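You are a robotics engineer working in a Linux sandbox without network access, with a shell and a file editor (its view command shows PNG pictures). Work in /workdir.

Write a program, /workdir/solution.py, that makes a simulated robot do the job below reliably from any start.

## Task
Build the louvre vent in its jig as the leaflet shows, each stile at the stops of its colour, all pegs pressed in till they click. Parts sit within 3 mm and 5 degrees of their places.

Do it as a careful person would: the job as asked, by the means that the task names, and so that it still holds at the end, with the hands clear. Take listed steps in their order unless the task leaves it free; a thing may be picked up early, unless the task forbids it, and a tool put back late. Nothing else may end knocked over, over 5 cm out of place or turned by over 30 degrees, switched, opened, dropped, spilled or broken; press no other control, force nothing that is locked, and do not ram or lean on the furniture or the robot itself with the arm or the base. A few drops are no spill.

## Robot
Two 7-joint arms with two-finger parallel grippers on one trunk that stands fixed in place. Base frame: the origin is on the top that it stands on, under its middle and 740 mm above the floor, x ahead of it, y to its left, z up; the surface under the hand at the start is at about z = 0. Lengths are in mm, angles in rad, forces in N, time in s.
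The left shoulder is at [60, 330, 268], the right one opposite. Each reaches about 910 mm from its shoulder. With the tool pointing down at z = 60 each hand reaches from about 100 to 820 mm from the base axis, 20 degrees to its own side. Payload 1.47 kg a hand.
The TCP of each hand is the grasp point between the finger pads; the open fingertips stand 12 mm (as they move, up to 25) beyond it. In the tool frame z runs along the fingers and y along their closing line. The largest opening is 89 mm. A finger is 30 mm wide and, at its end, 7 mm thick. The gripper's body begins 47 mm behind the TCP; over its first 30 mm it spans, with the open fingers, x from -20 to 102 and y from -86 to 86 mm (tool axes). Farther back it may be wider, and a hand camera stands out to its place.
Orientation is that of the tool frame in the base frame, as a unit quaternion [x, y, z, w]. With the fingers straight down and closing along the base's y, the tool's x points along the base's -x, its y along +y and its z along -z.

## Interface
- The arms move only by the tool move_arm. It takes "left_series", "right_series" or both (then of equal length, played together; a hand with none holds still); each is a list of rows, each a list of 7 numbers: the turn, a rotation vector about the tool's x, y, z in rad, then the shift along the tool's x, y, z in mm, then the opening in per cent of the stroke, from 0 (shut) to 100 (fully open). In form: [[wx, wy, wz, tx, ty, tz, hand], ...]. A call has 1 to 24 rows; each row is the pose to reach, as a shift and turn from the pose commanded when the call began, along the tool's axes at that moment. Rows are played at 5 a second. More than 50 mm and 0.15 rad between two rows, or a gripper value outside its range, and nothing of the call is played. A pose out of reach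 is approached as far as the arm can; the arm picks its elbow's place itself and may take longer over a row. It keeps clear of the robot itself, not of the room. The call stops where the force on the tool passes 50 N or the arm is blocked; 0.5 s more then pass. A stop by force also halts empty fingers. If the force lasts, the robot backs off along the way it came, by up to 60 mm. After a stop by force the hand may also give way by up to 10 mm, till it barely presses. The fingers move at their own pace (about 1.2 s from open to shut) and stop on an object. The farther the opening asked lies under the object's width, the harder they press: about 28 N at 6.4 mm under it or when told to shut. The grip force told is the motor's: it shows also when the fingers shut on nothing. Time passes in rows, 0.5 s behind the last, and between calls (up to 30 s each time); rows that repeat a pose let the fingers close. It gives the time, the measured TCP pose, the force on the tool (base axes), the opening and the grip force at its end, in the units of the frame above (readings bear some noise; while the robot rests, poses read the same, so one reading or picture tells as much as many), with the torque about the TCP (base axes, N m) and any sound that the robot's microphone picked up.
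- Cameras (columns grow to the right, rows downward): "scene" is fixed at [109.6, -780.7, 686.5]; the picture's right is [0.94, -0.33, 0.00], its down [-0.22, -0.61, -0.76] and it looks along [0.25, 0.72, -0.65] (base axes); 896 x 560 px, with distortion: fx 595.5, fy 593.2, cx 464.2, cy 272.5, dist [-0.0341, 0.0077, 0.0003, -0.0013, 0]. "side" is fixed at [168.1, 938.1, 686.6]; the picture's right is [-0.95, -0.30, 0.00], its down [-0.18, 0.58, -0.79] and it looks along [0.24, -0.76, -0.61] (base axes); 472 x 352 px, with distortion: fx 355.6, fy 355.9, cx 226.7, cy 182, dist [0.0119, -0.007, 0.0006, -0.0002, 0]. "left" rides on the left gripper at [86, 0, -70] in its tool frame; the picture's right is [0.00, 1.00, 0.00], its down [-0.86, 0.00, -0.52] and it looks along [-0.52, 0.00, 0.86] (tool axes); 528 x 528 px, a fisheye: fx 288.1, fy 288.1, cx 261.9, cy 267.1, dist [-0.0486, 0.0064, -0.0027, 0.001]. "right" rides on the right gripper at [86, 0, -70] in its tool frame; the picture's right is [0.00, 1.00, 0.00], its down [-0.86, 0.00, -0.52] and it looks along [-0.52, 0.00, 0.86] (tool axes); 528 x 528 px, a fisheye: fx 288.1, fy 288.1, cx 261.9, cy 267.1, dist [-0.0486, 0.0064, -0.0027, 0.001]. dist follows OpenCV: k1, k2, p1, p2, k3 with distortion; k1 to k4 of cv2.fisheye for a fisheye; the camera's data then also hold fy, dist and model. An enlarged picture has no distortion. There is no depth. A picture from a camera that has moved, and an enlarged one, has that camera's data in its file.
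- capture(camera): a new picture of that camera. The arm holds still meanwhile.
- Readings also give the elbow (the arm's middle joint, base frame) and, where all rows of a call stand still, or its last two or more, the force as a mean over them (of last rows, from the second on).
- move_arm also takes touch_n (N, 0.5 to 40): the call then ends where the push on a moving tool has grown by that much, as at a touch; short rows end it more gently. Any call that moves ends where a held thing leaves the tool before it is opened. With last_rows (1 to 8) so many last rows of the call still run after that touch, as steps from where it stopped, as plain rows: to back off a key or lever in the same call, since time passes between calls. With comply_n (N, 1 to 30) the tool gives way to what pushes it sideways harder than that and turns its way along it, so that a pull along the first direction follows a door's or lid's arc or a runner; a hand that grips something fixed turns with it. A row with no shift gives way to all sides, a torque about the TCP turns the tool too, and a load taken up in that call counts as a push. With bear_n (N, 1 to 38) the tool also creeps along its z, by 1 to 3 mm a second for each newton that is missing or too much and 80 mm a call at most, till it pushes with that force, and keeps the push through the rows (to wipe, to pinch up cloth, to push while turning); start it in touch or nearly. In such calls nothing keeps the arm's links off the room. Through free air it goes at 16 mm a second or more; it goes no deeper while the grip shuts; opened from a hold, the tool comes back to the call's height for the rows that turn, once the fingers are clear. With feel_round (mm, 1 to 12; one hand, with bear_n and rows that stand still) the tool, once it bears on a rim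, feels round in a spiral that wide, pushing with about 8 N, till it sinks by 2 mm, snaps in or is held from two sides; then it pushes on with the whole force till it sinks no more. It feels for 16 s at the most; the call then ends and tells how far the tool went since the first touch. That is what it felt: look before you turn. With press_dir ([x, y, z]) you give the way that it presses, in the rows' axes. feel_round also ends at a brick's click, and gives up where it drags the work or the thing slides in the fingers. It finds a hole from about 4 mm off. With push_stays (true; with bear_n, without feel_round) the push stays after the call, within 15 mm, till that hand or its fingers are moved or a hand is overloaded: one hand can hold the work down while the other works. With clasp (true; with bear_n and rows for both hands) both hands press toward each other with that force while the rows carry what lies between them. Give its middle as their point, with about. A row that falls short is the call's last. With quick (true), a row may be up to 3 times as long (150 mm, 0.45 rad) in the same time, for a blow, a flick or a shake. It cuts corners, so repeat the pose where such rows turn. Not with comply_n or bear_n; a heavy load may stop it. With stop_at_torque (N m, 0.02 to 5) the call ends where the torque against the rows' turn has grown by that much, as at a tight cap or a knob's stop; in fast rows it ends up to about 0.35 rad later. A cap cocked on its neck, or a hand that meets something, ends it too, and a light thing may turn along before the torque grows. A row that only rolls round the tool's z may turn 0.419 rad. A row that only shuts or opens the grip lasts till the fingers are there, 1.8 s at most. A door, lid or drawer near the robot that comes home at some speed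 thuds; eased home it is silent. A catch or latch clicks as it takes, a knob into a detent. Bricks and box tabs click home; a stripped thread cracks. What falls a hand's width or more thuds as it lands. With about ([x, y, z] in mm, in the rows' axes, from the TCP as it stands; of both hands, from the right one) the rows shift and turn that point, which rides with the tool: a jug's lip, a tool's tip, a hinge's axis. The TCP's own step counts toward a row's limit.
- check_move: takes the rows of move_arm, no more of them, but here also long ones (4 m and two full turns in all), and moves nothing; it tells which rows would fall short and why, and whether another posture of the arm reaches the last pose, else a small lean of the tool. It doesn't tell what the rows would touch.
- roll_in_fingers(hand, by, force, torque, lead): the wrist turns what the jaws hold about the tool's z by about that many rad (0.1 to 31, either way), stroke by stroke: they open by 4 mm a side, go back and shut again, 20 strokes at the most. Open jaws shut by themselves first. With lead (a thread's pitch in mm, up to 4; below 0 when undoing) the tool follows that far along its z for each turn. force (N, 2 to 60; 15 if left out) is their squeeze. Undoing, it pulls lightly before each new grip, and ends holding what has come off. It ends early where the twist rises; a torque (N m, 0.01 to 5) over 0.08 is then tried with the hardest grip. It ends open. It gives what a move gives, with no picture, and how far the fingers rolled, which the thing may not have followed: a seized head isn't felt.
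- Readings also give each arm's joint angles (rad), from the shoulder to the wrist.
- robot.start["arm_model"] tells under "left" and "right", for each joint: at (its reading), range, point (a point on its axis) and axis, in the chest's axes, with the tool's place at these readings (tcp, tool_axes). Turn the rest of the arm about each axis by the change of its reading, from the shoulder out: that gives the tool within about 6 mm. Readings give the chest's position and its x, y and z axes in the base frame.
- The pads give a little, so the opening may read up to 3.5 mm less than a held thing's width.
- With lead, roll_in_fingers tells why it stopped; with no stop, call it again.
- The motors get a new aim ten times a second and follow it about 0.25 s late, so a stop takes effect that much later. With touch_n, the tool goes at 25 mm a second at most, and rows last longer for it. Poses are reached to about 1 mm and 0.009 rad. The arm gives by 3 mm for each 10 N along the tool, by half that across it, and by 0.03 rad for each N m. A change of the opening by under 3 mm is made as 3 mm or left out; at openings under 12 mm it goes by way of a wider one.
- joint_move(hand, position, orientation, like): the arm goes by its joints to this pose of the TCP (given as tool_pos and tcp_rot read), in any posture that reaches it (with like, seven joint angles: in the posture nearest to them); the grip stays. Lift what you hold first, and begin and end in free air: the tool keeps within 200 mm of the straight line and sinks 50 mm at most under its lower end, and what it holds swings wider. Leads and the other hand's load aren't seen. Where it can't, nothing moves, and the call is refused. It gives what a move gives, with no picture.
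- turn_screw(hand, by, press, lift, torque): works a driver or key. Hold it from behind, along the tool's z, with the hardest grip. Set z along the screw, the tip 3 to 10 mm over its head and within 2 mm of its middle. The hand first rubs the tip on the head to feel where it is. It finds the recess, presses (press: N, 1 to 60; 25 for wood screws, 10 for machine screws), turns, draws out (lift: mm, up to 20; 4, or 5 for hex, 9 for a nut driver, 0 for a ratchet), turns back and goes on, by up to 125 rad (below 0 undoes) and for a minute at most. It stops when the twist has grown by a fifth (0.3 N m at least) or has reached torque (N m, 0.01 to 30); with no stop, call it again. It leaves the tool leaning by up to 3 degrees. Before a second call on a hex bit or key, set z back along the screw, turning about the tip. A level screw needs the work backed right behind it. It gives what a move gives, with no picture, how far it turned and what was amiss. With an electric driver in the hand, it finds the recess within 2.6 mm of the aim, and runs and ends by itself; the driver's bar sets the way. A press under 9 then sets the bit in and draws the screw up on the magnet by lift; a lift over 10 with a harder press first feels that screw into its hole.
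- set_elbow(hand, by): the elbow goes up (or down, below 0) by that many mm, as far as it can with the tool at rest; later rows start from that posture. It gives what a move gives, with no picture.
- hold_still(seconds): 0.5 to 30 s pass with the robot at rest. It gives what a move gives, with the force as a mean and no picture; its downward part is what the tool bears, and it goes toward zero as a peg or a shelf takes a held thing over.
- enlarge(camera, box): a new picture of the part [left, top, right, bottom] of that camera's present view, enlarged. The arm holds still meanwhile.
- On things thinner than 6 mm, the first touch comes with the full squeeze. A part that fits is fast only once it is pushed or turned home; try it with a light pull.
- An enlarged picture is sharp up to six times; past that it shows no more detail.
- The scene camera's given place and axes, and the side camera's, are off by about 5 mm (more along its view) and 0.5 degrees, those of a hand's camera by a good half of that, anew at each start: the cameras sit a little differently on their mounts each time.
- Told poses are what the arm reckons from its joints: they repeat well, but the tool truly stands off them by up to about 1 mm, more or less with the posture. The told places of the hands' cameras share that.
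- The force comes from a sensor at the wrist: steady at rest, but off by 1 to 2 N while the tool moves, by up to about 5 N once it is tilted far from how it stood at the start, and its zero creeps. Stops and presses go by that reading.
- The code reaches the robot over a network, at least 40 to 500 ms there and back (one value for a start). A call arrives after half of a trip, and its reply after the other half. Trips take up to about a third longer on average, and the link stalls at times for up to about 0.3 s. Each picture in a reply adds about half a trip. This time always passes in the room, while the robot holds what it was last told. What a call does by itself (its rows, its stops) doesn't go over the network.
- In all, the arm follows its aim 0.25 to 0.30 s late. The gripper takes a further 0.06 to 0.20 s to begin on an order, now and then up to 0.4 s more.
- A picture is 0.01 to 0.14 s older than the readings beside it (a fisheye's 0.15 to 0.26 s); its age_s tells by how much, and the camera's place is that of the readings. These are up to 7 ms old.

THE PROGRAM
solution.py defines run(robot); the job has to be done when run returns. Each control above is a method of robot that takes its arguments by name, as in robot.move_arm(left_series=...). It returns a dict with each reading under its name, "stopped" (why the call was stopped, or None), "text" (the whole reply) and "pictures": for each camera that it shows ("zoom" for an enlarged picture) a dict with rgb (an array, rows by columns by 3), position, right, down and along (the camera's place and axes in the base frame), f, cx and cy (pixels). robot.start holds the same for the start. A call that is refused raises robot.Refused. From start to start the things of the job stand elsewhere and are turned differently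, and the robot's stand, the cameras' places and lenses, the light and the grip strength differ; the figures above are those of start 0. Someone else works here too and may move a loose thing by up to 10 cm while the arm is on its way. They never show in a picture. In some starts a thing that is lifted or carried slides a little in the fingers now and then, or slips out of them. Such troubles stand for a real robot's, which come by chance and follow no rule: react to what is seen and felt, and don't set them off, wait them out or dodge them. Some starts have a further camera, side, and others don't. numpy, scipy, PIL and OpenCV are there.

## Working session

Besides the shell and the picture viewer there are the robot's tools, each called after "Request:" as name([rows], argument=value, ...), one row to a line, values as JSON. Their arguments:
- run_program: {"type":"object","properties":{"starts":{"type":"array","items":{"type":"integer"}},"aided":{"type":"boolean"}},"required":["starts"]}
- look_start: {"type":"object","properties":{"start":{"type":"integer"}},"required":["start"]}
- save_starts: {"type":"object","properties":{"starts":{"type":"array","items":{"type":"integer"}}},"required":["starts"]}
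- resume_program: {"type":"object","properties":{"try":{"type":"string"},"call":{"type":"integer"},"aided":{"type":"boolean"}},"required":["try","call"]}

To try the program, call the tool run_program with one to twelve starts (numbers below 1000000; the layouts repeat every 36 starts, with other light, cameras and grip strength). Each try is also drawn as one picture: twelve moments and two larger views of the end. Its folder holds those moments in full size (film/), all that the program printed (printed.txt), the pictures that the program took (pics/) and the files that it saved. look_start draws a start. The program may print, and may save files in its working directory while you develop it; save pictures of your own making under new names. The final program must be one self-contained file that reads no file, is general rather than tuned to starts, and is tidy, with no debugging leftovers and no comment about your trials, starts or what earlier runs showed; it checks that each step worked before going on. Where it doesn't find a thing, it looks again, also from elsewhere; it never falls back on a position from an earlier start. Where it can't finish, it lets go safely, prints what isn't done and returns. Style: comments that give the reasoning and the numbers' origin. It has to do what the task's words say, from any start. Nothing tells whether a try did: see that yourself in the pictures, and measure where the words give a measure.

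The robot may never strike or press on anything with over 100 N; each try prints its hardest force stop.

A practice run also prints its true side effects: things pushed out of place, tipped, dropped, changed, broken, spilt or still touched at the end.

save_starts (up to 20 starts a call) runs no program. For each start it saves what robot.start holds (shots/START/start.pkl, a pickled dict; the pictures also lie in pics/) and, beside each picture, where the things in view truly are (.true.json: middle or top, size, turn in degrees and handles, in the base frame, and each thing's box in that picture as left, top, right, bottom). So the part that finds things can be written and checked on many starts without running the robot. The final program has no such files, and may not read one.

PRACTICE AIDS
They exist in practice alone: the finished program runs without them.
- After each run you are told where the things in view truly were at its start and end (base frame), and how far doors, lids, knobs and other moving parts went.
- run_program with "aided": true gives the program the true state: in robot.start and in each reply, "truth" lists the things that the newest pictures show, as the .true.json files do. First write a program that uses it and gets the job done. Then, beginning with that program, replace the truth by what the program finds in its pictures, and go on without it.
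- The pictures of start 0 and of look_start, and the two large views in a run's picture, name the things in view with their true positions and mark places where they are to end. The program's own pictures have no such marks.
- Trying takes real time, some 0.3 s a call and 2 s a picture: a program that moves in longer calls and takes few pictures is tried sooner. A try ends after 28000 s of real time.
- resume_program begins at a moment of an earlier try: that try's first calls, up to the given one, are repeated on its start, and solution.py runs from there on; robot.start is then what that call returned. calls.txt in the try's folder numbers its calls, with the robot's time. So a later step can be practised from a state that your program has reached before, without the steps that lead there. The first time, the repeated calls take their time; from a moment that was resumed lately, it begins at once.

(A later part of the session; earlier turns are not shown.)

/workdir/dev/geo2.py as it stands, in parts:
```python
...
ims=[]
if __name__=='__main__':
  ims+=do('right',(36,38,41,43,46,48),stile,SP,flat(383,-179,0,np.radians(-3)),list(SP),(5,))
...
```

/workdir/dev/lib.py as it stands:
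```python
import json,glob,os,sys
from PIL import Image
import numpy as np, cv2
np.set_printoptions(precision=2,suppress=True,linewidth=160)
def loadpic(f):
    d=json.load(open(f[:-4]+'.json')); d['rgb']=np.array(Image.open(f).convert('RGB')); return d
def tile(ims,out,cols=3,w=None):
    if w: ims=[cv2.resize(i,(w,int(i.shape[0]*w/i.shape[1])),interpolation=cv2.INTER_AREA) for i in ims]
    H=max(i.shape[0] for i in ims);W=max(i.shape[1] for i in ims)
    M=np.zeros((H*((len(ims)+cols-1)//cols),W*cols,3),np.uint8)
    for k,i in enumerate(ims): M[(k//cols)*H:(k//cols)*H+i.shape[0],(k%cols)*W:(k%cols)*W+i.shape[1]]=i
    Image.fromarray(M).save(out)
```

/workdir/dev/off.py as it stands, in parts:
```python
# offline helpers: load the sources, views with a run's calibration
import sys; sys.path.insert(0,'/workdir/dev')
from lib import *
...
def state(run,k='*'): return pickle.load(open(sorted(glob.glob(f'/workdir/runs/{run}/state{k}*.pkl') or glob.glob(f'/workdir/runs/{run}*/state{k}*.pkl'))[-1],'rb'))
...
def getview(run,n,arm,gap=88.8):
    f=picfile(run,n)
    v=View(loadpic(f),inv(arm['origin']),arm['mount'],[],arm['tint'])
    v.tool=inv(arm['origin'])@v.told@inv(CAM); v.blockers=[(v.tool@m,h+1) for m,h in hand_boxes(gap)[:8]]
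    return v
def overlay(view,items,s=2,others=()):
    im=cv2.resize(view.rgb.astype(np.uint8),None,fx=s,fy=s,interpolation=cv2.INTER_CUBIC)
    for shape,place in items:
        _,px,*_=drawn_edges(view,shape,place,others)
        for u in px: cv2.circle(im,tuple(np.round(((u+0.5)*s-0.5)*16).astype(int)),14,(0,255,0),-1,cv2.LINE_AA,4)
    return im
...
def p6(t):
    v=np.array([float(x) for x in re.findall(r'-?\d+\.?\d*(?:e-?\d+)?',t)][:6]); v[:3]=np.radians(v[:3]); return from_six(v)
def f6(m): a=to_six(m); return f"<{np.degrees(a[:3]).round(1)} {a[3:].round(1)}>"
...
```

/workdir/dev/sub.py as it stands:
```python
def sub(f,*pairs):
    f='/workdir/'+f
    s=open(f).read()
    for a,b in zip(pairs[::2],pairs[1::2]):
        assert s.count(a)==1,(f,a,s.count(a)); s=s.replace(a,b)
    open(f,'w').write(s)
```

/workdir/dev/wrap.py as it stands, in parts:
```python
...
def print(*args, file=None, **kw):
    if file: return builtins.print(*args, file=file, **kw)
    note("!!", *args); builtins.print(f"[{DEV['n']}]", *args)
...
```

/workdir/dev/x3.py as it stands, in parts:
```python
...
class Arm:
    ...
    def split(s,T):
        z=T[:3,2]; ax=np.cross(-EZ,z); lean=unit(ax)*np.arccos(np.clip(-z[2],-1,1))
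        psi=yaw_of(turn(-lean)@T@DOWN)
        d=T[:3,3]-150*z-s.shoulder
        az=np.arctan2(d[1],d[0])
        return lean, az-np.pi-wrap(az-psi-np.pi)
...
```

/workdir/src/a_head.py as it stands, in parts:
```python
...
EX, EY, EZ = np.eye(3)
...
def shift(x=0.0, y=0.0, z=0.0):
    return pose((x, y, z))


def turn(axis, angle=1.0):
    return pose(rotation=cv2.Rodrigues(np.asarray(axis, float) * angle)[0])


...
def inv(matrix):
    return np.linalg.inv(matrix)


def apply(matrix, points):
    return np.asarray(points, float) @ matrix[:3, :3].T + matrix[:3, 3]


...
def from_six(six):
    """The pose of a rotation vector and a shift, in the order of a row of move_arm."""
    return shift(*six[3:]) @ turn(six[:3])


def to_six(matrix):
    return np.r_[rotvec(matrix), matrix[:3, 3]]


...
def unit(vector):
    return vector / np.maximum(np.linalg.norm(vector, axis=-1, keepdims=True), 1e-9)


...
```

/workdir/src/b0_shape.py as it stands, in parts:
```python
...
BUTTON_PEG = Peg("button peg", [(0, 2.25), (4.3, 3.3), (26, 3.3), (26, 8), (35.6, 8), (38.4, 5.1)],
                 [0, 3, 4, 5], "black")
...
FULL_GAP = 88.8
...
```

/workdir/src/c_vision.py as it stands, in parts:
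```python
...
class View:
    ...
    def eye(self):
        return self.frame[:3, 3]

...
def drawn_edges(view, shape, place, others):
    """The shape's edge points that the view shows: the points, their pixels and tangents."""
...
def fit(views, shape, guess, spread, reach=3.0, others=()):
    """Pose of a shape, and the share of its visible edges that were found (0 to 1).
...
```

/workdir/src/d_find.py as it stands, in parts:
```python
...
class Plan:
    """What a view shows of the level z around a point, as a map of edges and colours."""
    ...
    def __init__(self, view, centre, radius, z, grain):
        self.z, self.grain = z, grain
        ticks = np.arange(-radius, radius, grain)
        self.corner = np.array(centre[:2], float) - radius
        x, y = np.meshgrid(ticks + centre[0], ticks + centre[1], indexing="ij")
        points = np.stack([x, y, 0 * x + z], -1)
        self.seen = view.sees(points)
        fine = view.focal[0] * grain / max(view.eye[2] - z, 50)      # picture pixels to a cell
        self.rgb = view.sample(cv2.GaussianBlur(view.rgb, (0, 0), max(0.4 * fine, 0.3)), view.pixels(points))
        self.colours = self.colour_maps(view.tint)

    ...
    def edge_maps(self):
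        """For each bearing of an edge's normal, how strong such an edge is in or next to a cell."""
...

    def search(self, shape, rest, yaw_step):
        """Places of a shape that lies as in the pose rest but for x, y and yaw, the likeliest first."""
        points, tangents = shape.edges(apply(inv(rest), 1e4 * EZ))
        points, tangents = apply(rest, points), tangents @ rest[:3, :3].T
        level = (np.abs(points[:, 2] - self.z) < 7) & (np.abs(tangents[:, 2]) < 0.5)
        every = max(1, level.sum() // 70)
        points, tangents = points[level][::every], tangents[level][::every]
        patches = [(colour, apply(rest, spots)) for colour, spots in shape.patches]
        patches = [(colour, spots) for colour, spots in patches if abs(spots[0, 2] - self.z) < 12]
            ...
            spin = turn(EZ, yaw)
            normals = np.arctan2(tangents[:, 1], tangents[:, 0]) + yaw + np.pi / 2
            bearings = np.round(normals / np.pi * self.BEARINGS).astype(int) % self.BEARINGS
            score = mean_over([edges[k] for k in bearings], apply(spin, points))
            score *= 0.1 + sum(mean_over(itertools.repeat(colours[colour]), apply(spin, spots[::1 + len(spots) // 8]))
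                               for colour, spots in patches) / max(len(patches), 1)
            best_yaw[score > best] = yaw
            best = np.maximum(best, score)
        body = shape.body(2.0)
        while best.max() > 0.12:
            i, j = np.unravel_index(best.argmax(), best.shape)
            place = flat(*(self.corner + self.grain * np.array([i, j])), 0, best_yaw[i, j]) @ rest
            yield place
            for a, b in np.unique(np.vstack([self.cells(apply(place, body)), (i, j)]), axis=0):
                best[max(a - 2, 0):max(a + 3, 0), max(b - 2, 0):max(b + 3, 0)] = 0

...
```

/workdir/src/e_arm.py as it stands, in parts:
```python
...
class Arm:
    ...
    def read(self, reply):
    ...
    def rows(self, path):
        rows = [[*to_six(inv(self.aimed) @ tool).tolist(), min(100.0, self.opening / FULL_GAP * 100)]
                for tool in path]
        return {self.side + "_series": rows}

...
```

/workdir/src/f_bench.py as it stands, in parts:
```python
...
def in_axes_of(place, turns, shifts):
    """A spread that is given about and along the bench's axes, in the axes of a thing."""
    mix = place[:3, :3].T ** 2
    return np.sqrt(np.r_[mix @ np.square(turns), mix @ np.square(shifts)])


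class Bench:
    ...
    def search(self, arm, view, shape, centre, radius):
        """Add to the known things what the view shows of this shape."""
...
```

View /tmp/a.png

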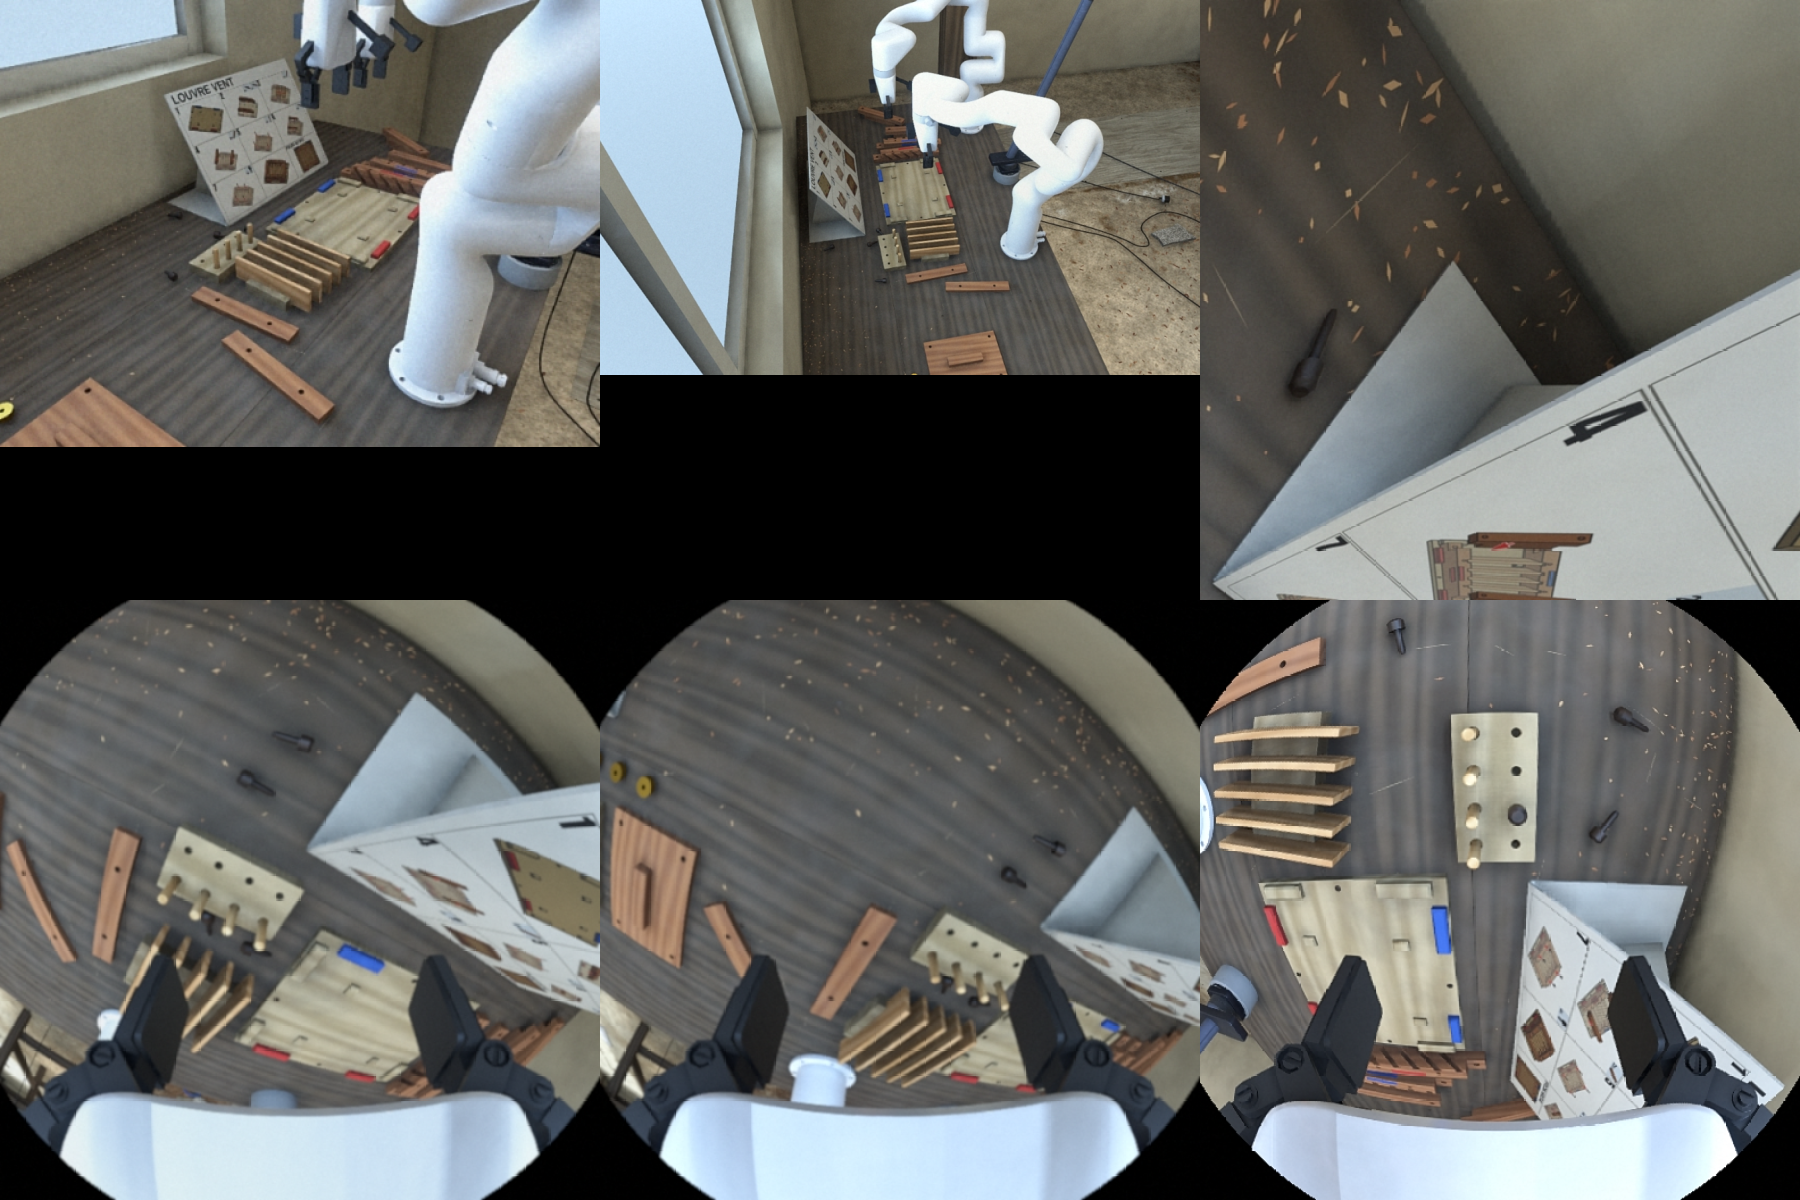

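```bash
cd /workdir && head -18 runs/015_start11/log.txt | cut -c1-330; echo; head -36 runs/015_start9/log.txt | grep -v capture| cut -c1-190; python3 -c "
import pickle; s=pickle.load(open('shots/11/start.pkl','rb')); print(s['arm_model']['right']['range'], s['right_tool_pos'], s['right_joint angles'])"
```

```text
1 move_arm left {'left_series': 24} 3.2s 6.8 [337.1 381.9 325.4] [-0.4 -0.2  0.2] 88.7 [-0.01 -0.69 -0.12  2.35 -0.07  1.47 -0.43] None
2 move_arm left {'left_series': 8} 1.7s 9.0 [320.6 520.5 330.2] [-0.4 -0.3  0.1] 88.7 [-0.34 -0.55 -0.22  2.24 -0.12  1.44  0.09] None
3 check_move right {'right_series': 5} 1.2s right hand would fall short: row 4, 5 (row 4: joint 7 at its end (1 is at the shoulder); short by 7.0 mm and 1.082 rad; another posture of the arm reaches the last pose)
4 check_move right {'right_series': 5} 1.0s right hand would fall short: row 4, 5 (row 4: the arm would meet the robot's body; short by 21.0 mm and 1.885 rad; another posture of the arm reaches the last pose)
5 check_move right {'right_series': 3} 0.1s every row is in reach
6 move_arm right {'right_series': 24} 3.1s 14.5 [ 462.4 -349.3  186.2] [ 0.  -0.2  0.2] 88.7 [-0.54 -0.19  0.47  2.34  0.1   0.98  0.23] None
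7 move_arm right {'right_series': 4} 1.1s 15.9 [ 467.3 -335.2  173.7] [ 0.1 -0.2  0.2] 88.7 [-0.49 -0.15  0.46  2.35  0.08  0.94 -0.06] None
8 capture None {'camera': 'right'} 0.9s
9 check_move right {'right_series': 1} 0.2s every row is in reach
10 move_arm right {'right_series': 6} 1.0s 18.2 [ 391.5 -334.5  180.1] [-0.1 -0.1  0.2] 88.7 [-0.28 -0.78  0.35  2.96  0.48  0.52 -0.32] None
11 capture None {'camera': 'right'} 1.1s
12 check_move right {'right_series': 2} 0.2s every row is in reach
13 move_arm right {'right_series': 17} 2.2s 22.5 [ 415.6 -322.9  182.2] [0.  0.2 0. ] 88.7 [-1.13 -0.77  1.23  2.43  0.37  1.11  1.5 ] None
14 set_elbow right {'hand': 'right', 'by': 250} 1.6s 24.1 [ 415.4 -323.4  182. ] [0.  0.1 0.1] 88.7 [-0.29 -0.26  0.49  2.44 -0.28  1.08  2.05] None {'right hand out of reach, approached as far as the arm can': 'row 1'}
15 capture None {'camera': 'right'} 1.1s
16 check_move right {'right_series': 1} 0.3s every row is in reach
17 move_arm right {'right_series': 9} 1.4s 26.8 [ 298.8 -433.1  149.7] [ 0.2 -0.2  0.2] 88.7 [-0.34 -0.56 -0.28  2.77  0.15  1.04  1.06] None
18 capture None {'camera': 'right'} 0.7s

1 move_arm right {'right_series': 24} 3.7s 6.8 [ 348.1 -430.6  315.3] [-0.1  0.2 -0.3] 88.8 [ 0.38 -0.71 -0.51  2.31 -0.33  1.48 -0.32] None
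2 move_arm right {'right_series': 8} 2.0s 9.0 [ 320.1 -520.4  330.3] [ 0.  -0.1 -0.1] 88.8 [ 0.08 -0.64 -0.52  2.23 -0.29  1.49  0.29] None
3 set_elbow right {'hand': 'right', 'by': 250} 0.8s 10.4 [ 320.3 -520.4  330. ] [ 0.3  0.  -0.3] 88.8 [-0.42 -0.54 -0.16  2.24 -0.08  1.44  0.05] None {'right hand out of reach, approached a
4 check_move left {'left_series': 4} 1.1s left hand would fall short: row 4 (row 4: joint 7 at its end (1 is at the shoulder); short by 7.0 mm and 0.576 rad; another posture of the arm reach
5 check_move left {'left_series': 4} 1.3s left hand would fall short: row 4 (row 4: joint 2, 7 at its end (1 is at the shoulder); short by 8.0 mm and 0.855 rad; another posture of the arm re
6 check_move left {'left_series': 2} 0.2s every row is in reach
7 move_arm left {'left_series': 21} 2.9s 15.7 [405.1 -19.  172.2] [-0.1  0.   0.1] 88.8 [ 0.93  0.13 -0.15  2.04  0.02  0.97 -0.02] None
9 check_move left {'left_series': 1} 0.2s every row is in reach
10 move_arm left {'left_series': 6} 1.3s 18.1 [422.5 -35.5 180.8] [-0.1  0.4 -0.1] 88.8 [ 0.93 -0.02 -0.14  2.39  0.01  0.33 -0.02] None
12 check_move left {'left_series': 2} 0.3s every row is in reach
13 move_arm left {'left_series': 17} 2.6s 22.7 [376.7  26.9 181.4] [-0.2 -0.1 -0.2] 88.8 [ 0.83  0.04 -0.25  2.15  0.43  1.13 -2.13] None
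15 check_move left {'left_series': 1} 0.3s every row is in reach
16 move_arm left {'left_series': 9} 1.5s 25.7 [252.9  -5.8 149.3] [ 0.3  0.3 -0.3] 88.8 [ 1.13 -0.11  0.07  2.4  -0.35  0.96 -1.07] None
18 check_move left {'left_series': 1} 0.3s every row is in reach
19 move_arm left {'left_series': 8} 1.3s 28.6 [427.   16.8 350.5] [-0.3  0.3 -0.7] 88.8 [ 0.92  0.02 -0.21  1.67  0.01  1.45 -1.92] None
21 move_arm left {'left_series': 24} 4.0s 35.0 [330.5 464.1 332.2] [-0.2  0.4 -0.1] 88.8 [ 0.09 -0.67 -0.38  2.28 -0.23  1.5   0.05] None
22 move_arm left {'left_series': 3} 1.4s 36.3 [319.4 520.2 330. ] [-0.1 -0.3 -0.4] 88.8 [-0.02 -0.61 -0.45  2.23 -0.25  1.48  0.24] None
23 check_move right {'right_series': 3} 1.0s right hand would fall short: row 3 (row 3: joint 7 at its end (1 is at the shoulder); short by 17.0 mm and 0.489 rad; another posture of the arm 
24 check_move right {'right_series': 3} 1.1s right hand would fall short: row 3 (row 3: the arm would meet the robot's body; short by 37.0 mm and 0.977 rad; another posture of the arm reache
25 check_move right {'right_series': 2} 0.2s every row is in reach
26 move_arm right {'right_series': 16} 2.9s 40.8 [367.2  21.6 172.4] [ 0.  -0.2 -0.2] 88.8 [ 0.26  0.08  0.61  2.13 -0.05  0.96  0.04] None
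28 check_move right {'right_series': 1} 0.3s every row is in reach
29 move_arm right {'right_series': 6} 1.0s 43.2 [417.   77.7 179.7] [ 0.2 -0.4 -0.1] 88.8 [ 0.26  0.07  0.59  2.29 -0.1   0.35  0.07] None
31 check_move right {'right_series': 2} 0.3s every row is in reach
32 move_arm right {'right_series': 17} 2.1s 47.8 [356.2  29.4 180.3] [-0.1  0.3 -0.2] 88.8 [ 0.53  0.15  0.55  2.04 -0.49  1.17  2.16] None
34 check_move right {'right_series': 1} 0.5s every row is in reach
35 move_arm right {'right_series': 9} 1.5s 50.9 [397.7 -92.  149.6] [-0.1 -0.1 -0.3] 88.8 [ 0.22 -0.03  0.25  2.32  0.38  0.96  1.08] None
[[-3.05433, 3.05433], [-2.02458, 2.05949], [-3.05433, 3.05433], [-0.05236, 3.15905], [-3.05433, 3.05433], [-1.65806, 3.10669], [-3.05433, 3.05433]] [425.4, -462.2, 293.7] [-1.108, -0.394, 0.646, 2.155, 0.241, 1.314, 2.578]
```

```bash
cd /workdir && python3 - <<'E'
import re,glob,numpy as np,collections
J=collections.defaultdict(list); C=collections.Counter()
for f in glob.glob('runs/01[245]*/log.txt'):
    for l in open(f):
        p=l.split()
        if p[1]=='move_arm':
            m=re.findall(r'\[([^\]]*)\]',l); j=[x for x in m if len(x.split())==7]
            if j: J[p[2]].append([float(x) for x in j[0].split()])
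        if p[1]=='check_move': C[p[2],re.sub(r'\d+\.\d+|row[s]? [\d, ]+','',l.split('s ',1)[1].split('s ',1)[-1])[:90].strip()]+=1
for k,v in J.items(): print(k,np.histogram(np.array(v)[:,6],np.arange(-3.2,3.3,0.4))[0])
for k,v in C.most_common(14): print(v,k)
E
grep -h "check_move" runs/014*/log.txt | grep -v "every row" | cut -c1-210 | head -30
```

```text
right [  0   0   2   2   0  39  44  58 118  54  68  51   9  25  16   0]
left [  0   8  15  10  13  26  77 126 294  59  33  46  22  11   2   4]
266 ('left', 'in reach')
198 ('right', 'in reach')
25 ('left', 'end (1 is at the shoulder); short by  mm and  rad; another posture of the arm reaches the')
17 ('right', 'end (1 is at the shoulder); short by  mm and  rad; another posture of the arm reaches the')
16 ('right', 'stretched; short by  mm and  rad; no clear posture reaches the last pose from here; it doe')
11 ('right', 'body; short by  mm and  rad; another posture of the arm reaches the last pose)')
3 ('left', 'body; short by  mm and  rad; another posture of the arm reaches the last pose)')
4 check_move left {'left_series': 4} 1.3s left hand would fall short: row 4 (row 4: joint 7 at its end (1 is at the shoulder); short by 6.0 mm and 0.489 rad; another posture of the arm reaches the last pose)
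5 check_move left {'left_series': 4} 1.1s left hand would fall short: row 4 (row 4: joint 2, 7 at its end (1 is at the shoulder); short by 9.0 mm and 0.855 rad; another posture of the arm reaches the last pose)
353 check_move left {'left_series': 5} 1.5s left hand would fall short: row 4, 5 (row 4: joint 2, 7 at its end (1 is at the shoulder); short by 15.0 mm and 0.593 rad; another posture of the arm reaches the last
387 check_move left {'left_series': 4} 1.7s left hand would fall short: row 3, 4 (row 3: joint 7 at its end (1 is at the shoulder); short by 38.0 mm and 2.025 rad; another posture of the arm reaches the last po
388 check_move left {'left_series': 4} 1.1s left hand would fall short: row 3, 4 (row 3: joint 7 at its end (1 is at the shoulder); short by 40.0 mm and 2.112 rad; another posture of the arm reaches the last po
389 check_move left {'left_series': 4} 0.9s left hand would fall short: row 3, 4 (row 3: joint 7 at its end (1 is at the shoulder); short by 38.0 mm and 2.025 rad; another posture of the arm reaches the last po
3 check_move left {'left_series': 4} 1.4s left hand would fall short: row 4 (row 4: joint 7 at its end (1 is at the shoulder); short by 6.0 mm and 0.489 rad; another posture of the arm reaches the last pose)
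4 check_move left {'left_series': 4} 1.3s left hand would fall short: row 4 (row 4: joint 2, 7 at its end (1 is at the shoulder); short by 8.0 mm and 0.873 rad; another posture of the arm reaches the last pose)
406 check_move left {'left_series': 4} 1.8s left hand would fall short: row 3, 4 (row 3: the arm would meet the robot's body; short by 1.0 mm and 0.087 rad; another posture of the arm reaches the last pose)
414 check_move left {'left_series': 4} 1.7s left hand would fall short: row 3, 4 (row 3: joint 2, 7 at its end (1 is at the shoulder); short by 14.0 mm and 0.506 rad; another posture of the arm reaches the last
3 check_move left {'left_series': 4} 1.2s left hand would fall short: row 4 (row 4: joint 7 at its end (1 is at the shoulder); short by 7.0 mm and 0.593 rad; another posture of the arm reaches the last pose)
4 check_move left {'left_series': 4} 1.2s left hand would fall short: row 4 (row 4: joint 2, 7 at its end (1 is at the shoulder); short by 6.0 mm and 0.873 rad; another posture of the arm reaches the last pose)
23 check_move right {'right_series': 3} 0.9s right hand would fall short: row 3 (row 3: joint 7 at its end (1 is at the shoulder); short by 16.0 mm and 0.471 rad; another posture of the arm reaches the last pos
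24 check_move right {'right_series': 3} 0.8s right hand would fall short: row 3 (row 3: the arm would meet the robot's body; short by 36.0 mm and 0.942 rad; another posture of the arm reaches the last pose)
382 check_move right {'right_series': 5} 1.2s right hand would fall short: row 4, 5 (row 4: the arm is stretched; short by 69.0 mm and 1.798 rad; no clear posture reaches the last pose from here; it does with t
383 check_move right {'right_series': 5} 1.0s right hand would fall short: row 4, 5 (row 4: the arm is stretched; short by 69.0 mm and 1.798 rad; no clear posture reaches the last pose from here; it does with t
384 check_move right {'right_series': 5} 1.2s right hand would fall short: row 4, 5 (row 4: the arm is stretched; short by 58.0 mm and 1.501 rad; no clear posture reaches the last pose from here; it does with t
385 check_move right {'right_series': 5} 1.0s right hand would fall short: row 4, 5 (row 4: the arm is stretched; short by 58.0 mm and 1.501 rad; no clear posture reaches the last pose from here; it does with t
386 check_move right {'right_series': 5} 1.0s right hand would fall short: row 4, 5 (row 4: joint 7 at its end (1 is at the shoulder); short by 42.0 mm and 1.065 rad; another posture of the arm reaches the last
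387 check_move right {'right_series': 5} 1.0s right hand would fall short: row 4, 5 (row 4: joint 7 at its end (1 is at the shoulder); short by 42.0 mm and 1.065 rad; another posture of the arm reaches the last
396 check_move left {'left_series': 5} 0.9s left hand would fall short: row 4, 5 (row 4: the arm would meet the robot's body; short by 33.0 mm and 1.868 rad; another posture of the arm reaches the last pose)
397 check_move left {'left_series': 4} 0.7s left hand would fall short: row 3, 4 (row 3: the arm would meet the robot's body; short by 52.0 mm and 2.199 rad; another posture of the arm reaches the last pose)
407 check_move right {'right_series': 5} 1.0s right hand would fall short: row 4, 5 (row 4: the arm is stretched; short by 69.0 mm and 1.798 rad; no clear posture reaches the last pose from here; it does with t
408 check_move right {'right_series': 5} 1.2s right hand would fall short: row 4, 5 (row 4: the arm is stretched; short by 69.0 mm and 1.798 rad; no clear posture reaches the last pose from here; it does with t
409 check_move right {'right_series': 5} 1.3s right hand would fall short: row 4, 5 (row 4: the arm is stretched; short by 58.0 mm and 1.501 rad; no clear posture reaches the last pose from here; it does with t
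410 check_move right {'right_series': 5} 1.0s right hand would fall short: row 4, 5 (row 4: the arm is stretched; short by 58.0 mm and 1.501 rad; no clear posture reaches the last pose from here; it does with t
411 check_move right {'right_series': 5} 1.1s right hand would fall short: row 4, 5 (row 4: joint 7 at its end (1 is at the shoulder); short by 42.0 mm and 1.065 rad; another posture of the arm reaches the last
412 check_move right {'right_series': 5} 1.2s right hand would fall short: row 4, 5 (row 4: joint 7 at its end (1 is at the shoulder); short by 42.0 mm and 1.065 rad; another posture of the arm reaches the last
431 check_move right {'right_series': 5} 1.4s right hand would fall short: row 4, 5 (row 4: the arm is stretched; short by 69.0 mm and 1.798 rad; no clear posture reaches the last pose from here; it does with t
432 check_move right {'right_series': 5} 1.2s right hand would fall short: row 4, 5 (row 4: the arm is stretched; short by 69.0 mm and 1.798 rad; no clear posture reaches the last pose from here; it does with t
```

```bash
cd /workdir && cat > /tmp/e.py <<'E'
import sys; sys.path.insert(0,'/workdir/dev')
from sub import sub
sub('src/e_arm.py','''        rows = [[*to_six(inv(self.aimed) @ tool).tolist(), min(100.0, self.opening / FULL_GAP * 100)]
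                for tool in path]
        return {self.side + "_series": rows}''','''        rows, last = [], np.zeros(3)
        for tool in path:
            spin, way = np.split(to_six(inv(self.aimed) @ tool), 2)
            # Past half a turn a rotation vector flips, and the arm would read that as turning back.
            last = min(spin, spin - 2 * np.pi * unit(spin), key=lambda vector: np.linalg.norm(vector - last))
            rows.append([*last.tolist(), *way.tolist(), min(100.0, self.opening / FULL_GAP * 100)])
        return {self.side + "_series": rows}''')
E
python3 /tmp/e.py
cat > dev/y2.py <<'E'
from off import *
import time
def calib(run):
    st=state(run); arms={a['side']:a for a in st['arms']}
    return arms
# calibrations are not in the first state: rebuild from notes
def arms_of(run):
    arms=calib(run)
    return arms
print([ (a['side'],a['calibrated']) for a in state('015_start3')['arms']], glob.glob('/workdir/runs/015_start3/state*'))
E
python3 dev/y2.py
```

```text
[('right', False), ('left', False)] ['/workdir/runs/015_start3/state00_0.pkl']
```

```bash
cd /workdir && cat > dev/y2.py <<'E'
from off import *
import time
def closeups():
  for s in (3,4,6,9,11,12,16,19):
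    run=f'015_start{s}'; arms={a['side']:a for a in state(run)['arms']}
    N=open(f'/workdir/runs/{run}/notes.txt').read()
    for m in re.finditer(r'calib (\w+) \d (.*)',N):
        v=np.array([float(x) for x in re.findall(r'-?\d+\.?\d*',m[2])]); a=arms[m[1]]
        a['mount']=from_six(np.r_[v[:3]/1000,v[3:6]]); a['origin']=shift(365,15)@from_six(np.r_[v[6:9]/1000,v[9:12]])
    L={int(l.split()[0]):l for l in open(f'/workdir/runs/{run}/log.txt')}
    for m in re.finditer(r'\[(\d+)\] close \[(.*)\] (.*)',N):
        n=int(m[1]); v=getview(run,n,arms['left' if 'left' in L[n] else 'right']); v.blockers=[]
        ray=v.frame[:3,:3]@np.r_[(np.array(v.rgb.shape[1::-1])/2-v.centre)/v.focal,1]; c=v.eye+ray*(6-v.eye[2])/ray[2]
        yield s,n,v,c,float(m[3])
R=[shift(7, 0, 7.85) @ turn(EY, np.radians(79)) @ shift(z=-26), shift(7,0,8)@turn(EY,np.pi/2)@shift(z=-26)]
if __name__=='__main__':
  ims=[];t0=time.time()
  for s,n,v,c,old in closeups():
    plan=Plan(v,c,45,6,1.0)
    G=[g for g in itertools.islice(plan.search(BUTTON_PEG,R[0],0.1),3)]
    G=[g@inv(R[0])@r for g in G for r in R]
    res=[fit([v],BUTTON_PEG,g,in_axes_of(g,(0.01,0.01,0.1),(3,3,1)),3) for g in G]
    res=[fit([v],BUTTON_PEG,g,in_axes_of(g,(0.01,0.01,0.1),(2,2,1)),1.5) for g,_ in res]
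    print(s,n,old,np.round([r[1] for r in res],2))
    p,sh=max(res,key=lambda r:r[1]) if res else (np.eye(4),0)
    im=overlay(v,[(BUTTON_PEG,p)],1); cv2.putText(im,f'{s}/{n} {sh:.2f}',(5,50),0,1.8,(255,255,0),3); ims.append(im)
  print(time.time()-t0)
  tile(ims,'/tmp/a.png',11,170)
E
python3 dev/y2.py
```

```text
3 50 0.79 [0.8  0.55 0.23 0.25 0.15 0.15]
3 51 0.75 [0.75 0.5  0.19 0.24 0.16 0.12]
3 52 0.32 [0.56 0.51 0.22 0.26 0.21 0.2 ]
3 53 0.34 [0.45 0.29 0.18 0.19 0.17 0.16]
3 57 0.72 [0.34 0.4  0.73 0.28 0.51 0.44]
3 58 0.42 [0.69 0.61 0.34 0.25 0.27 0.22]
3 59 0.24 [0.23 0.21 0.22 0.23 0.24 0.23]
3 63 0.4 [0.68 0.5  0.26 0.34 0.13 0.14]
3 64 0.32 [0.24 0.2  0.18 0.23 0.23 0.23]
3 65 0.19 [0.2  0.22 0.25 0.19 0.18 0.18]
3 69 0.29 [0.79 0.52 0.19 0.19 0.2  0.19]
3 70 0.36 [0.13 0.14 0.14 0.12 0.13 0.11]
3 74 0.72 [0.72 0.57 0.33 0.3  0.17 0.19]
4 50 0.79 [0.79 0.58 0.2  0.16 0.15 0.15]
4 51 0.68 [0.68 0.6  0.19 0.18 0.18 0.18]
4 52 0.3 [0.28 0.22 0.28 0.34 0.18 0.22]
4 56 0.28 [0.25 0.24 0.21 0.27 0.19 0.18]
4 60 0.26 [0.29 0.41 0.29 0.37 0.27 0.22]
4 61 0.27 [0.64 0.52 0.2  0.18 0.11 0.12]
4 65 0.3 [0.23 0.17 0.28 0.22 0.2  0.22]
4 66 0.34 [0.35 0.3  0.35 0.31 0.34 0.36]
4 67 0.33 [0.26 0.23 0.3  0.31 0.22 0.14]
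4 68 0.2 [0.2  0.21 0.2  0.19 0.2  0.16]
4 72 0.31 [0.39 0.66 0.31 0.23 0.18 0.24]
4 73 0.28 [0.21 0.33 0.3  0.32 0.15 0.16]
6 54 0.78 [0.78 0.59 0.18 0.22 0.26 0.26]
6 55 0.84 [0.84 0.53 0.27 0.37 0.22 0.19]
6 56 0.76 [0.76 0.42 0.22 0.24 0.17 0.26]
6 60 0.79 [0.8  0.63 0.36 0.37 0.26 0.29]
9 50 0.75 [0.53 0.46 0.27 0.23 0.34 0.29]
9 51 0.79 [0.29 0.2  0.19 0.23 0.27 0.22]
9 52 0.78 [0.76 0.57 0.27 0.25 0.25 0.24]
9 53 0.36 [0.36 0.37 0.44 0.32 0.24 0.26]
9 57 0.69 [0.37 0.32 0.26 0.26 0.24 0.26]
11 41 0.61 [0.53 0.51 0.24 0.22 0.24 0.24]
11 42 0.67 [0.67 0.56 0.27 0.21 0.15 0.2 ]
11 43 0.37 [0.59 0.38 0.15 0.21 0.21 0.18]
11 44 0.23 [0.37 0.39 0.28 0.26 0.18 0.2 ]
11 48 0.76 [0.76 0.51 0.23 0.17 0.13 0.14]
11 49 0.67 [0.67 0.54 0.21 0.17 0.3  0.22]
12 50 0.82 [0.83 0.62 0.2  0.24 0.26 0.23]
12 51 0.81 [0.82 0.59 0.23 0.23 0.2  0.23]
12 52 0.37 [0.38 0.36 0.79 0.56 0.39 0.36]
12 53 0.76 [0.77 0.65 0.31 0.25 0.21 0.22]
12 57 0.77 [0.8  0.55 0.28 0.32 0.32 0.28]
16 62 0.85 [0.85 0.61 0.23 0.26 0.19 0.18]
16 63 0.77 [0.78 0.6  0.17 0.18 0.22 0.21]
16 64 0.34 [0.33 0.33 0.33 0.33 0.22 0.22]
16 65 0.37 [0.32 0.32 0.3  0.32 0.22 0.21]
16 66 0.25 [0.29 0.32 0.22 0.24 0.28 0.23]
16 70 0.83 [0.41 0.3  0.31 0.3  0.23 0.23]
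19 41 0.78 [0.79 0.5  0.28 0.26 0.22 0.19]
19 42 0.83 [0.83 0.47 0.24 0.26 0.16 0.17]
19 43 0.39 [0.65 0.56 0.36 0.37 0.28 0.27]
19 47 0.31 [0.25 0.25 0.16 0.16 0.16 0.2 ]
19 48 0.22 [0.7  0.6  0.27 0.19 0.22 0.25]
19 52 0.3 [0.35 0.32 0.31 0.2  0.16 0.14]
19 53 0.3 [0.47 0.39 0.3  0.26 0.17 0.16]
19 57 0.33 [0.37 0.4  0.38 0.36 0.23 0.22]
19 58 0.23 [0.16 0.2  0.22 0.23 0.19 0.17]
19 59 0.38 [0.34 0.38 0.38 0.39 0.33 0.36]
19 60 0.3 [0.3  0.34 0.3  0.32 0.13 0.1 ]
19 61 0.18 [0.26 0.14 0.26 0.25 0.29 0.29]
19 62 0.34 [0.33 0.35 0.3  0.33 0.33 0.34]
19 66 0.83 [0.66 0.59 0.38 0.41 0.23 0.26]
18.371824026107788
```

```bash
cd /workdir && cat > /tmp/e.py <<'E'
import sys; sys.path.insert(0,'/workdir/dev')
from sub import sub
def cut(f,a,b):
    s=open('/workdir/'+f).read(); return s[s.index(a):s.index(b) if b else None]
D='src/d_find.py'
sub(D,'''        self.z, self.grain = z, grain
''','''        self.z, self.grain, self.eye = z, grain, view.eye - (*centre[:2], 0)
''',
cut(D,'    def search(','        body = shape.body'),'''    def outline(self, shape, place):
        """The shape's edges near this level, as the eye would see them in the middle of the plan:
        where they fall on the level, and the bearings of their normals."""
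        points, tangents = shape.edges(apply(inv(place), self.eye))
        ends = apply(place, np.array([points, points + tangents]))
        ends = ends[:, (np.abs(ends[0, :, 2] - self.z) < 9.5) & (np.abs(ends[1, :, 2] - ends[0, :, 2]) < 0.8)]
        rays = ends[:, ::max(1, ends.shape[1] // 70)] - self.eye
        points, ahead = self.eye + rays * (self.z - self.eye[2]) / rays[..., 2:]
        normals = np.arctan2(*(ahead - points).T[1::-1]) + np.pi / 2
        return points, np.round(normals / np.pi * self.BEARINGS).astype(int) % self.BEARINGS

    def search(self, shape, rest, yaw_step):
        """Places of a shape that lies as in the pose rest but for x, y and yaw, the likeliest first."""
        patches = [(colour, apply(rest, spots)) for colour, spots in shape.patches]
        patches = [(colour, spots[::1 + len(spots) // 8]) for colour, spots in patches
                   if abs(spots[0, 2] - self.z) < 12]
        size, pad = len(self.seen), int((shape.radius + 40) / self.grain)
        edges = [np.pad(values, pad) for values in self.edge_maps()]
        colours = {colour: np.pad(self.colours[colour], pad) for colour, _ in patches}

        def mean_over(maps, spots):
            total = np.zeros((size, size), np.float32)
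            for values, (i, j) in zip(maps, np.round(spots[:, :2] / self.grain).astype(int) + pad):
                total += values[i:i + size, j:j + size]
            return total / max(len(spots), 1)

        best, best_yaw = np.zeros((size, size), np.float32), np.zeros((size, size))
        upright = shape.symmetric and abs(rest[2, 2]) > 0.9
        for yaw in np.arange(0, np.pi if upright else 2 * np.pi, yaw_step):
            spin = turn(EZ, yaw)
            points, bearings = self.outline(shape, spin @ rest)
            score = mean_over([edges[k] for k in bearings], points)
            score *= 0.1 + sum(mean_over(itertools.repeat(colours[colour]), apply(spin, spots))
                               for colour, spots in patches) / max(len(patches), 1)
            best_yaw[score > best] = yaw
            best = np.maximum(best, score)
''')
E
python3 /tmp/e.py
python3 - <<'E'
s=open('/workdir/dev/y2.py').read()
a=s.index('    plan=Plan'); b=s.index('    print(s,n')
s=s[:a]+'''    plan=Plan(v,c,45,6,float(sys.argv[1]))
    G=[g for r in R for g in itertools.islice(plan.search(BUTTON_PEG,r,0.07),2)]
    res=[fit([v],BUTTON_PEG,g,in_axes_of(g,(0.01,0.01,0.1),(2,2,1)),float(sys.argv[2])) for g in G]
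'''+s[b:]
s=s.replace("print(s,n,old,np.round([r[1] for r in res],2))","print(f'{s}/{n} {old} '+' '.join(f'{r[1]*100:.0f}' for r in res),end=' | ')")
open('/workdir/dev/y2.py','w').write(s)
E
python3 dev/y2.py 0.6 1.5
```

```text
3/50 0.79 79 20 25 23 | 3/51 0.75 22 19 26 22 | 3/52 0.32 56 22 36 27 | 3/53 0.34 70 24 34 24 | 3/57 0.72 71 28 57 34 | 3/58 0.42 68 30 60 31 | 3/59 0.24 23 18 21 20 | 3/63 0.4 25 25 34 27 | 3/64 0.32 25 18 20 20 | 3/65 0.19 15 21 23 20 | 3/69 0.29 77 28 50 22 | 3/70 0.36 18 13 | 3/74 0.72 29 25 31 29 | 4/50 0.79 78 21 57 13 | 4/51 0.68 67 21 58 18 | 4/52 0.3 29 21 28 29 | 4/56 0.28 32 20 36 29 | 4/60 0.26 26 17 32 25 | 4/61 0.27 36 19 25 19 | 4/65 0.3 23 28 28 22 | 4/66 0.34 35 29 44 26 | 4/67 0.33 28 33 27 29 | 4/68 0.2 20 12 13 14 | 4/72 0.31 37 30 52 27 | 4/73 0.28 30 25 33 20 | 6/54 0.78 77 24 56 26 | 6/55 0.84 84 24 42 23 | 6/56 0.76 44 35 39 33 | 6/60 0.79 79 28 62 31 | 9/50 0.75 53 24 46 19 | 9/51 0.79 21 29 23 30 | 9/52 0.78 39 26 35 31 | 9/53 0.36 35 34 37 28 | 9/57 0.69 36 33 31 29 | 11/41 0.61 52 20 50 22 | 11/42 0.67 67 21 34 19 | 11/43 0.37 37 30 37 45 | 11/44 0.23 46 25 43 23 | 11/48 0.76 75 24 35 17 | 11/49 0.67 45 18 31 22 | 12/50 0.82 82 33 59 27 | 12/51 0.81 81 25 58 22 | 12/52 0.37 78 43 56 32 | 12/53 0.76 76 25 41 25 | 12/57 0.77 79 35 52 30 | 16/62 0.85 85 29 56 26 | 16/63 0.77 47 22 60 37 | 16/64 0.34 39 40 35 35 | 16/65 0.37 40 39 35 34 | 16/66 0.25 28 26 32 20 | 16/70 0.83 50 33 49 36 | 19/41 0.78 78 22 49 26 | 19/42 0.83 83 21 45 24 | 19/43 0.39 30 33 29 27 | 19/47 0.31 19 31 26 33 | 19/48 0.22 48 21 40 21 | 19/52 0.3 36 21 32 21 | 19/53 0.3 36 23 39 26 | 19/57 0.33 36 37 40 39 | 19/58 0.23 24 22 22 20 | 19/59 0.38 37 36 37 38 | 19/60 0.3 32 33 33 31 | 19/61 0.18 15 16 16 17 | 19/62 0.34 37 33 37 35 | 19/66 0.83 66 39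 46 35 | 29.262656211853027
```

View /tmp/a.png

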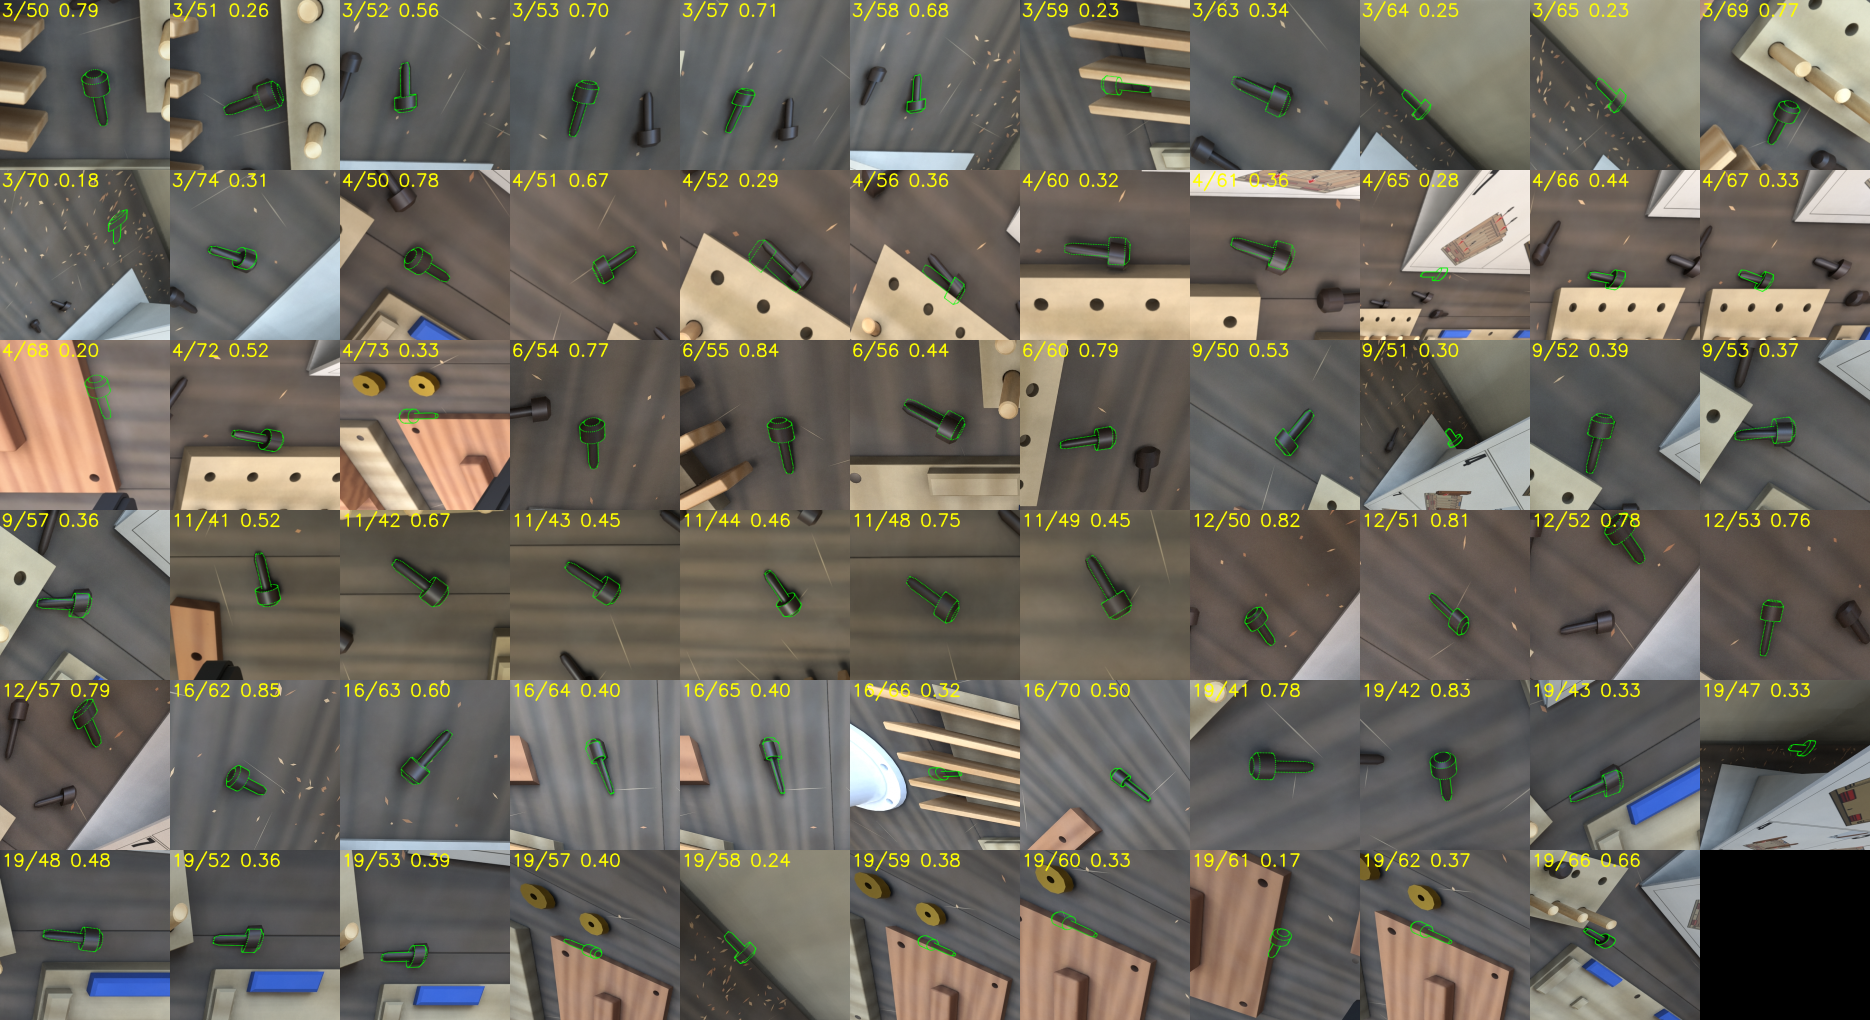

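```bash
cd /workdir && cat > dev/y3.py <<'E'
from y2 import *
ims=[]
for s,n,v,c,old in closeups():
    if (s,n) not in((3,63),(6,56),(9,52),(11,49)): continue
    plan=Plan(v,c,45,6,0.6); g=next(plan.search(BUTTON_PEG,R[0],0.07))
    p,sh=fit([v],BUTTON_PEG,g,in_axes_of(g,(0.01,0.01,0.1),(2,2,1)),1.5)
    print(v.rgb.shape,v.focal,np.linalg.norm(v.eye-c),sh,f6(inv(g)@p))
    for q in (g,p):
        im=np.clip(cv2.resize(v.rgb,None,fx=2,fy=2,interpolation=cv2.INTER_CUBIC)*2,0,255).astype(np.uint8)
        _,px,*_=drawn_edges(v,BUTTON_PEG,q,())
        for u in px: cv2.circle(im,tuple(np.round((u+0.5)*2-0.5).astype(int)),1,(0,255,0),-1)
        m=(px.mean(0)*2).astype(int); ims.append(im[m[1]-220:m[1]+220,m[0]-220:m[0]+220])
tile(ims[::2]+ims[1::2],'/tmp/a.png',4)
E
python3 dev/y3.py
```

```text
(528, 528, 3) [1231.1 1231.1] 296.6262898913989 0.2495778168676107 <[-1.8  0.2 -0. ] [-0.  -0.1  0.8]>
(528, 528, 3) [1594.8 1594.8] 334.66466520297564 0.4439199832042857 <[3.5 0.5 0.1] [-0.4  1.6 -0.3]>
(528, 528, 3) [1181.8 1181.8] 310.8581813500047 0.3879469096594472 <[3.3 0.9 0.1] [-0.4  0.3 -0.1]>
(528, 528, 3) [1513.1 1513.1] 312.5535845816216 0.4537323087054781 <[2.6 0.4 0. ] [0.5 0.3 0.4]>
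```

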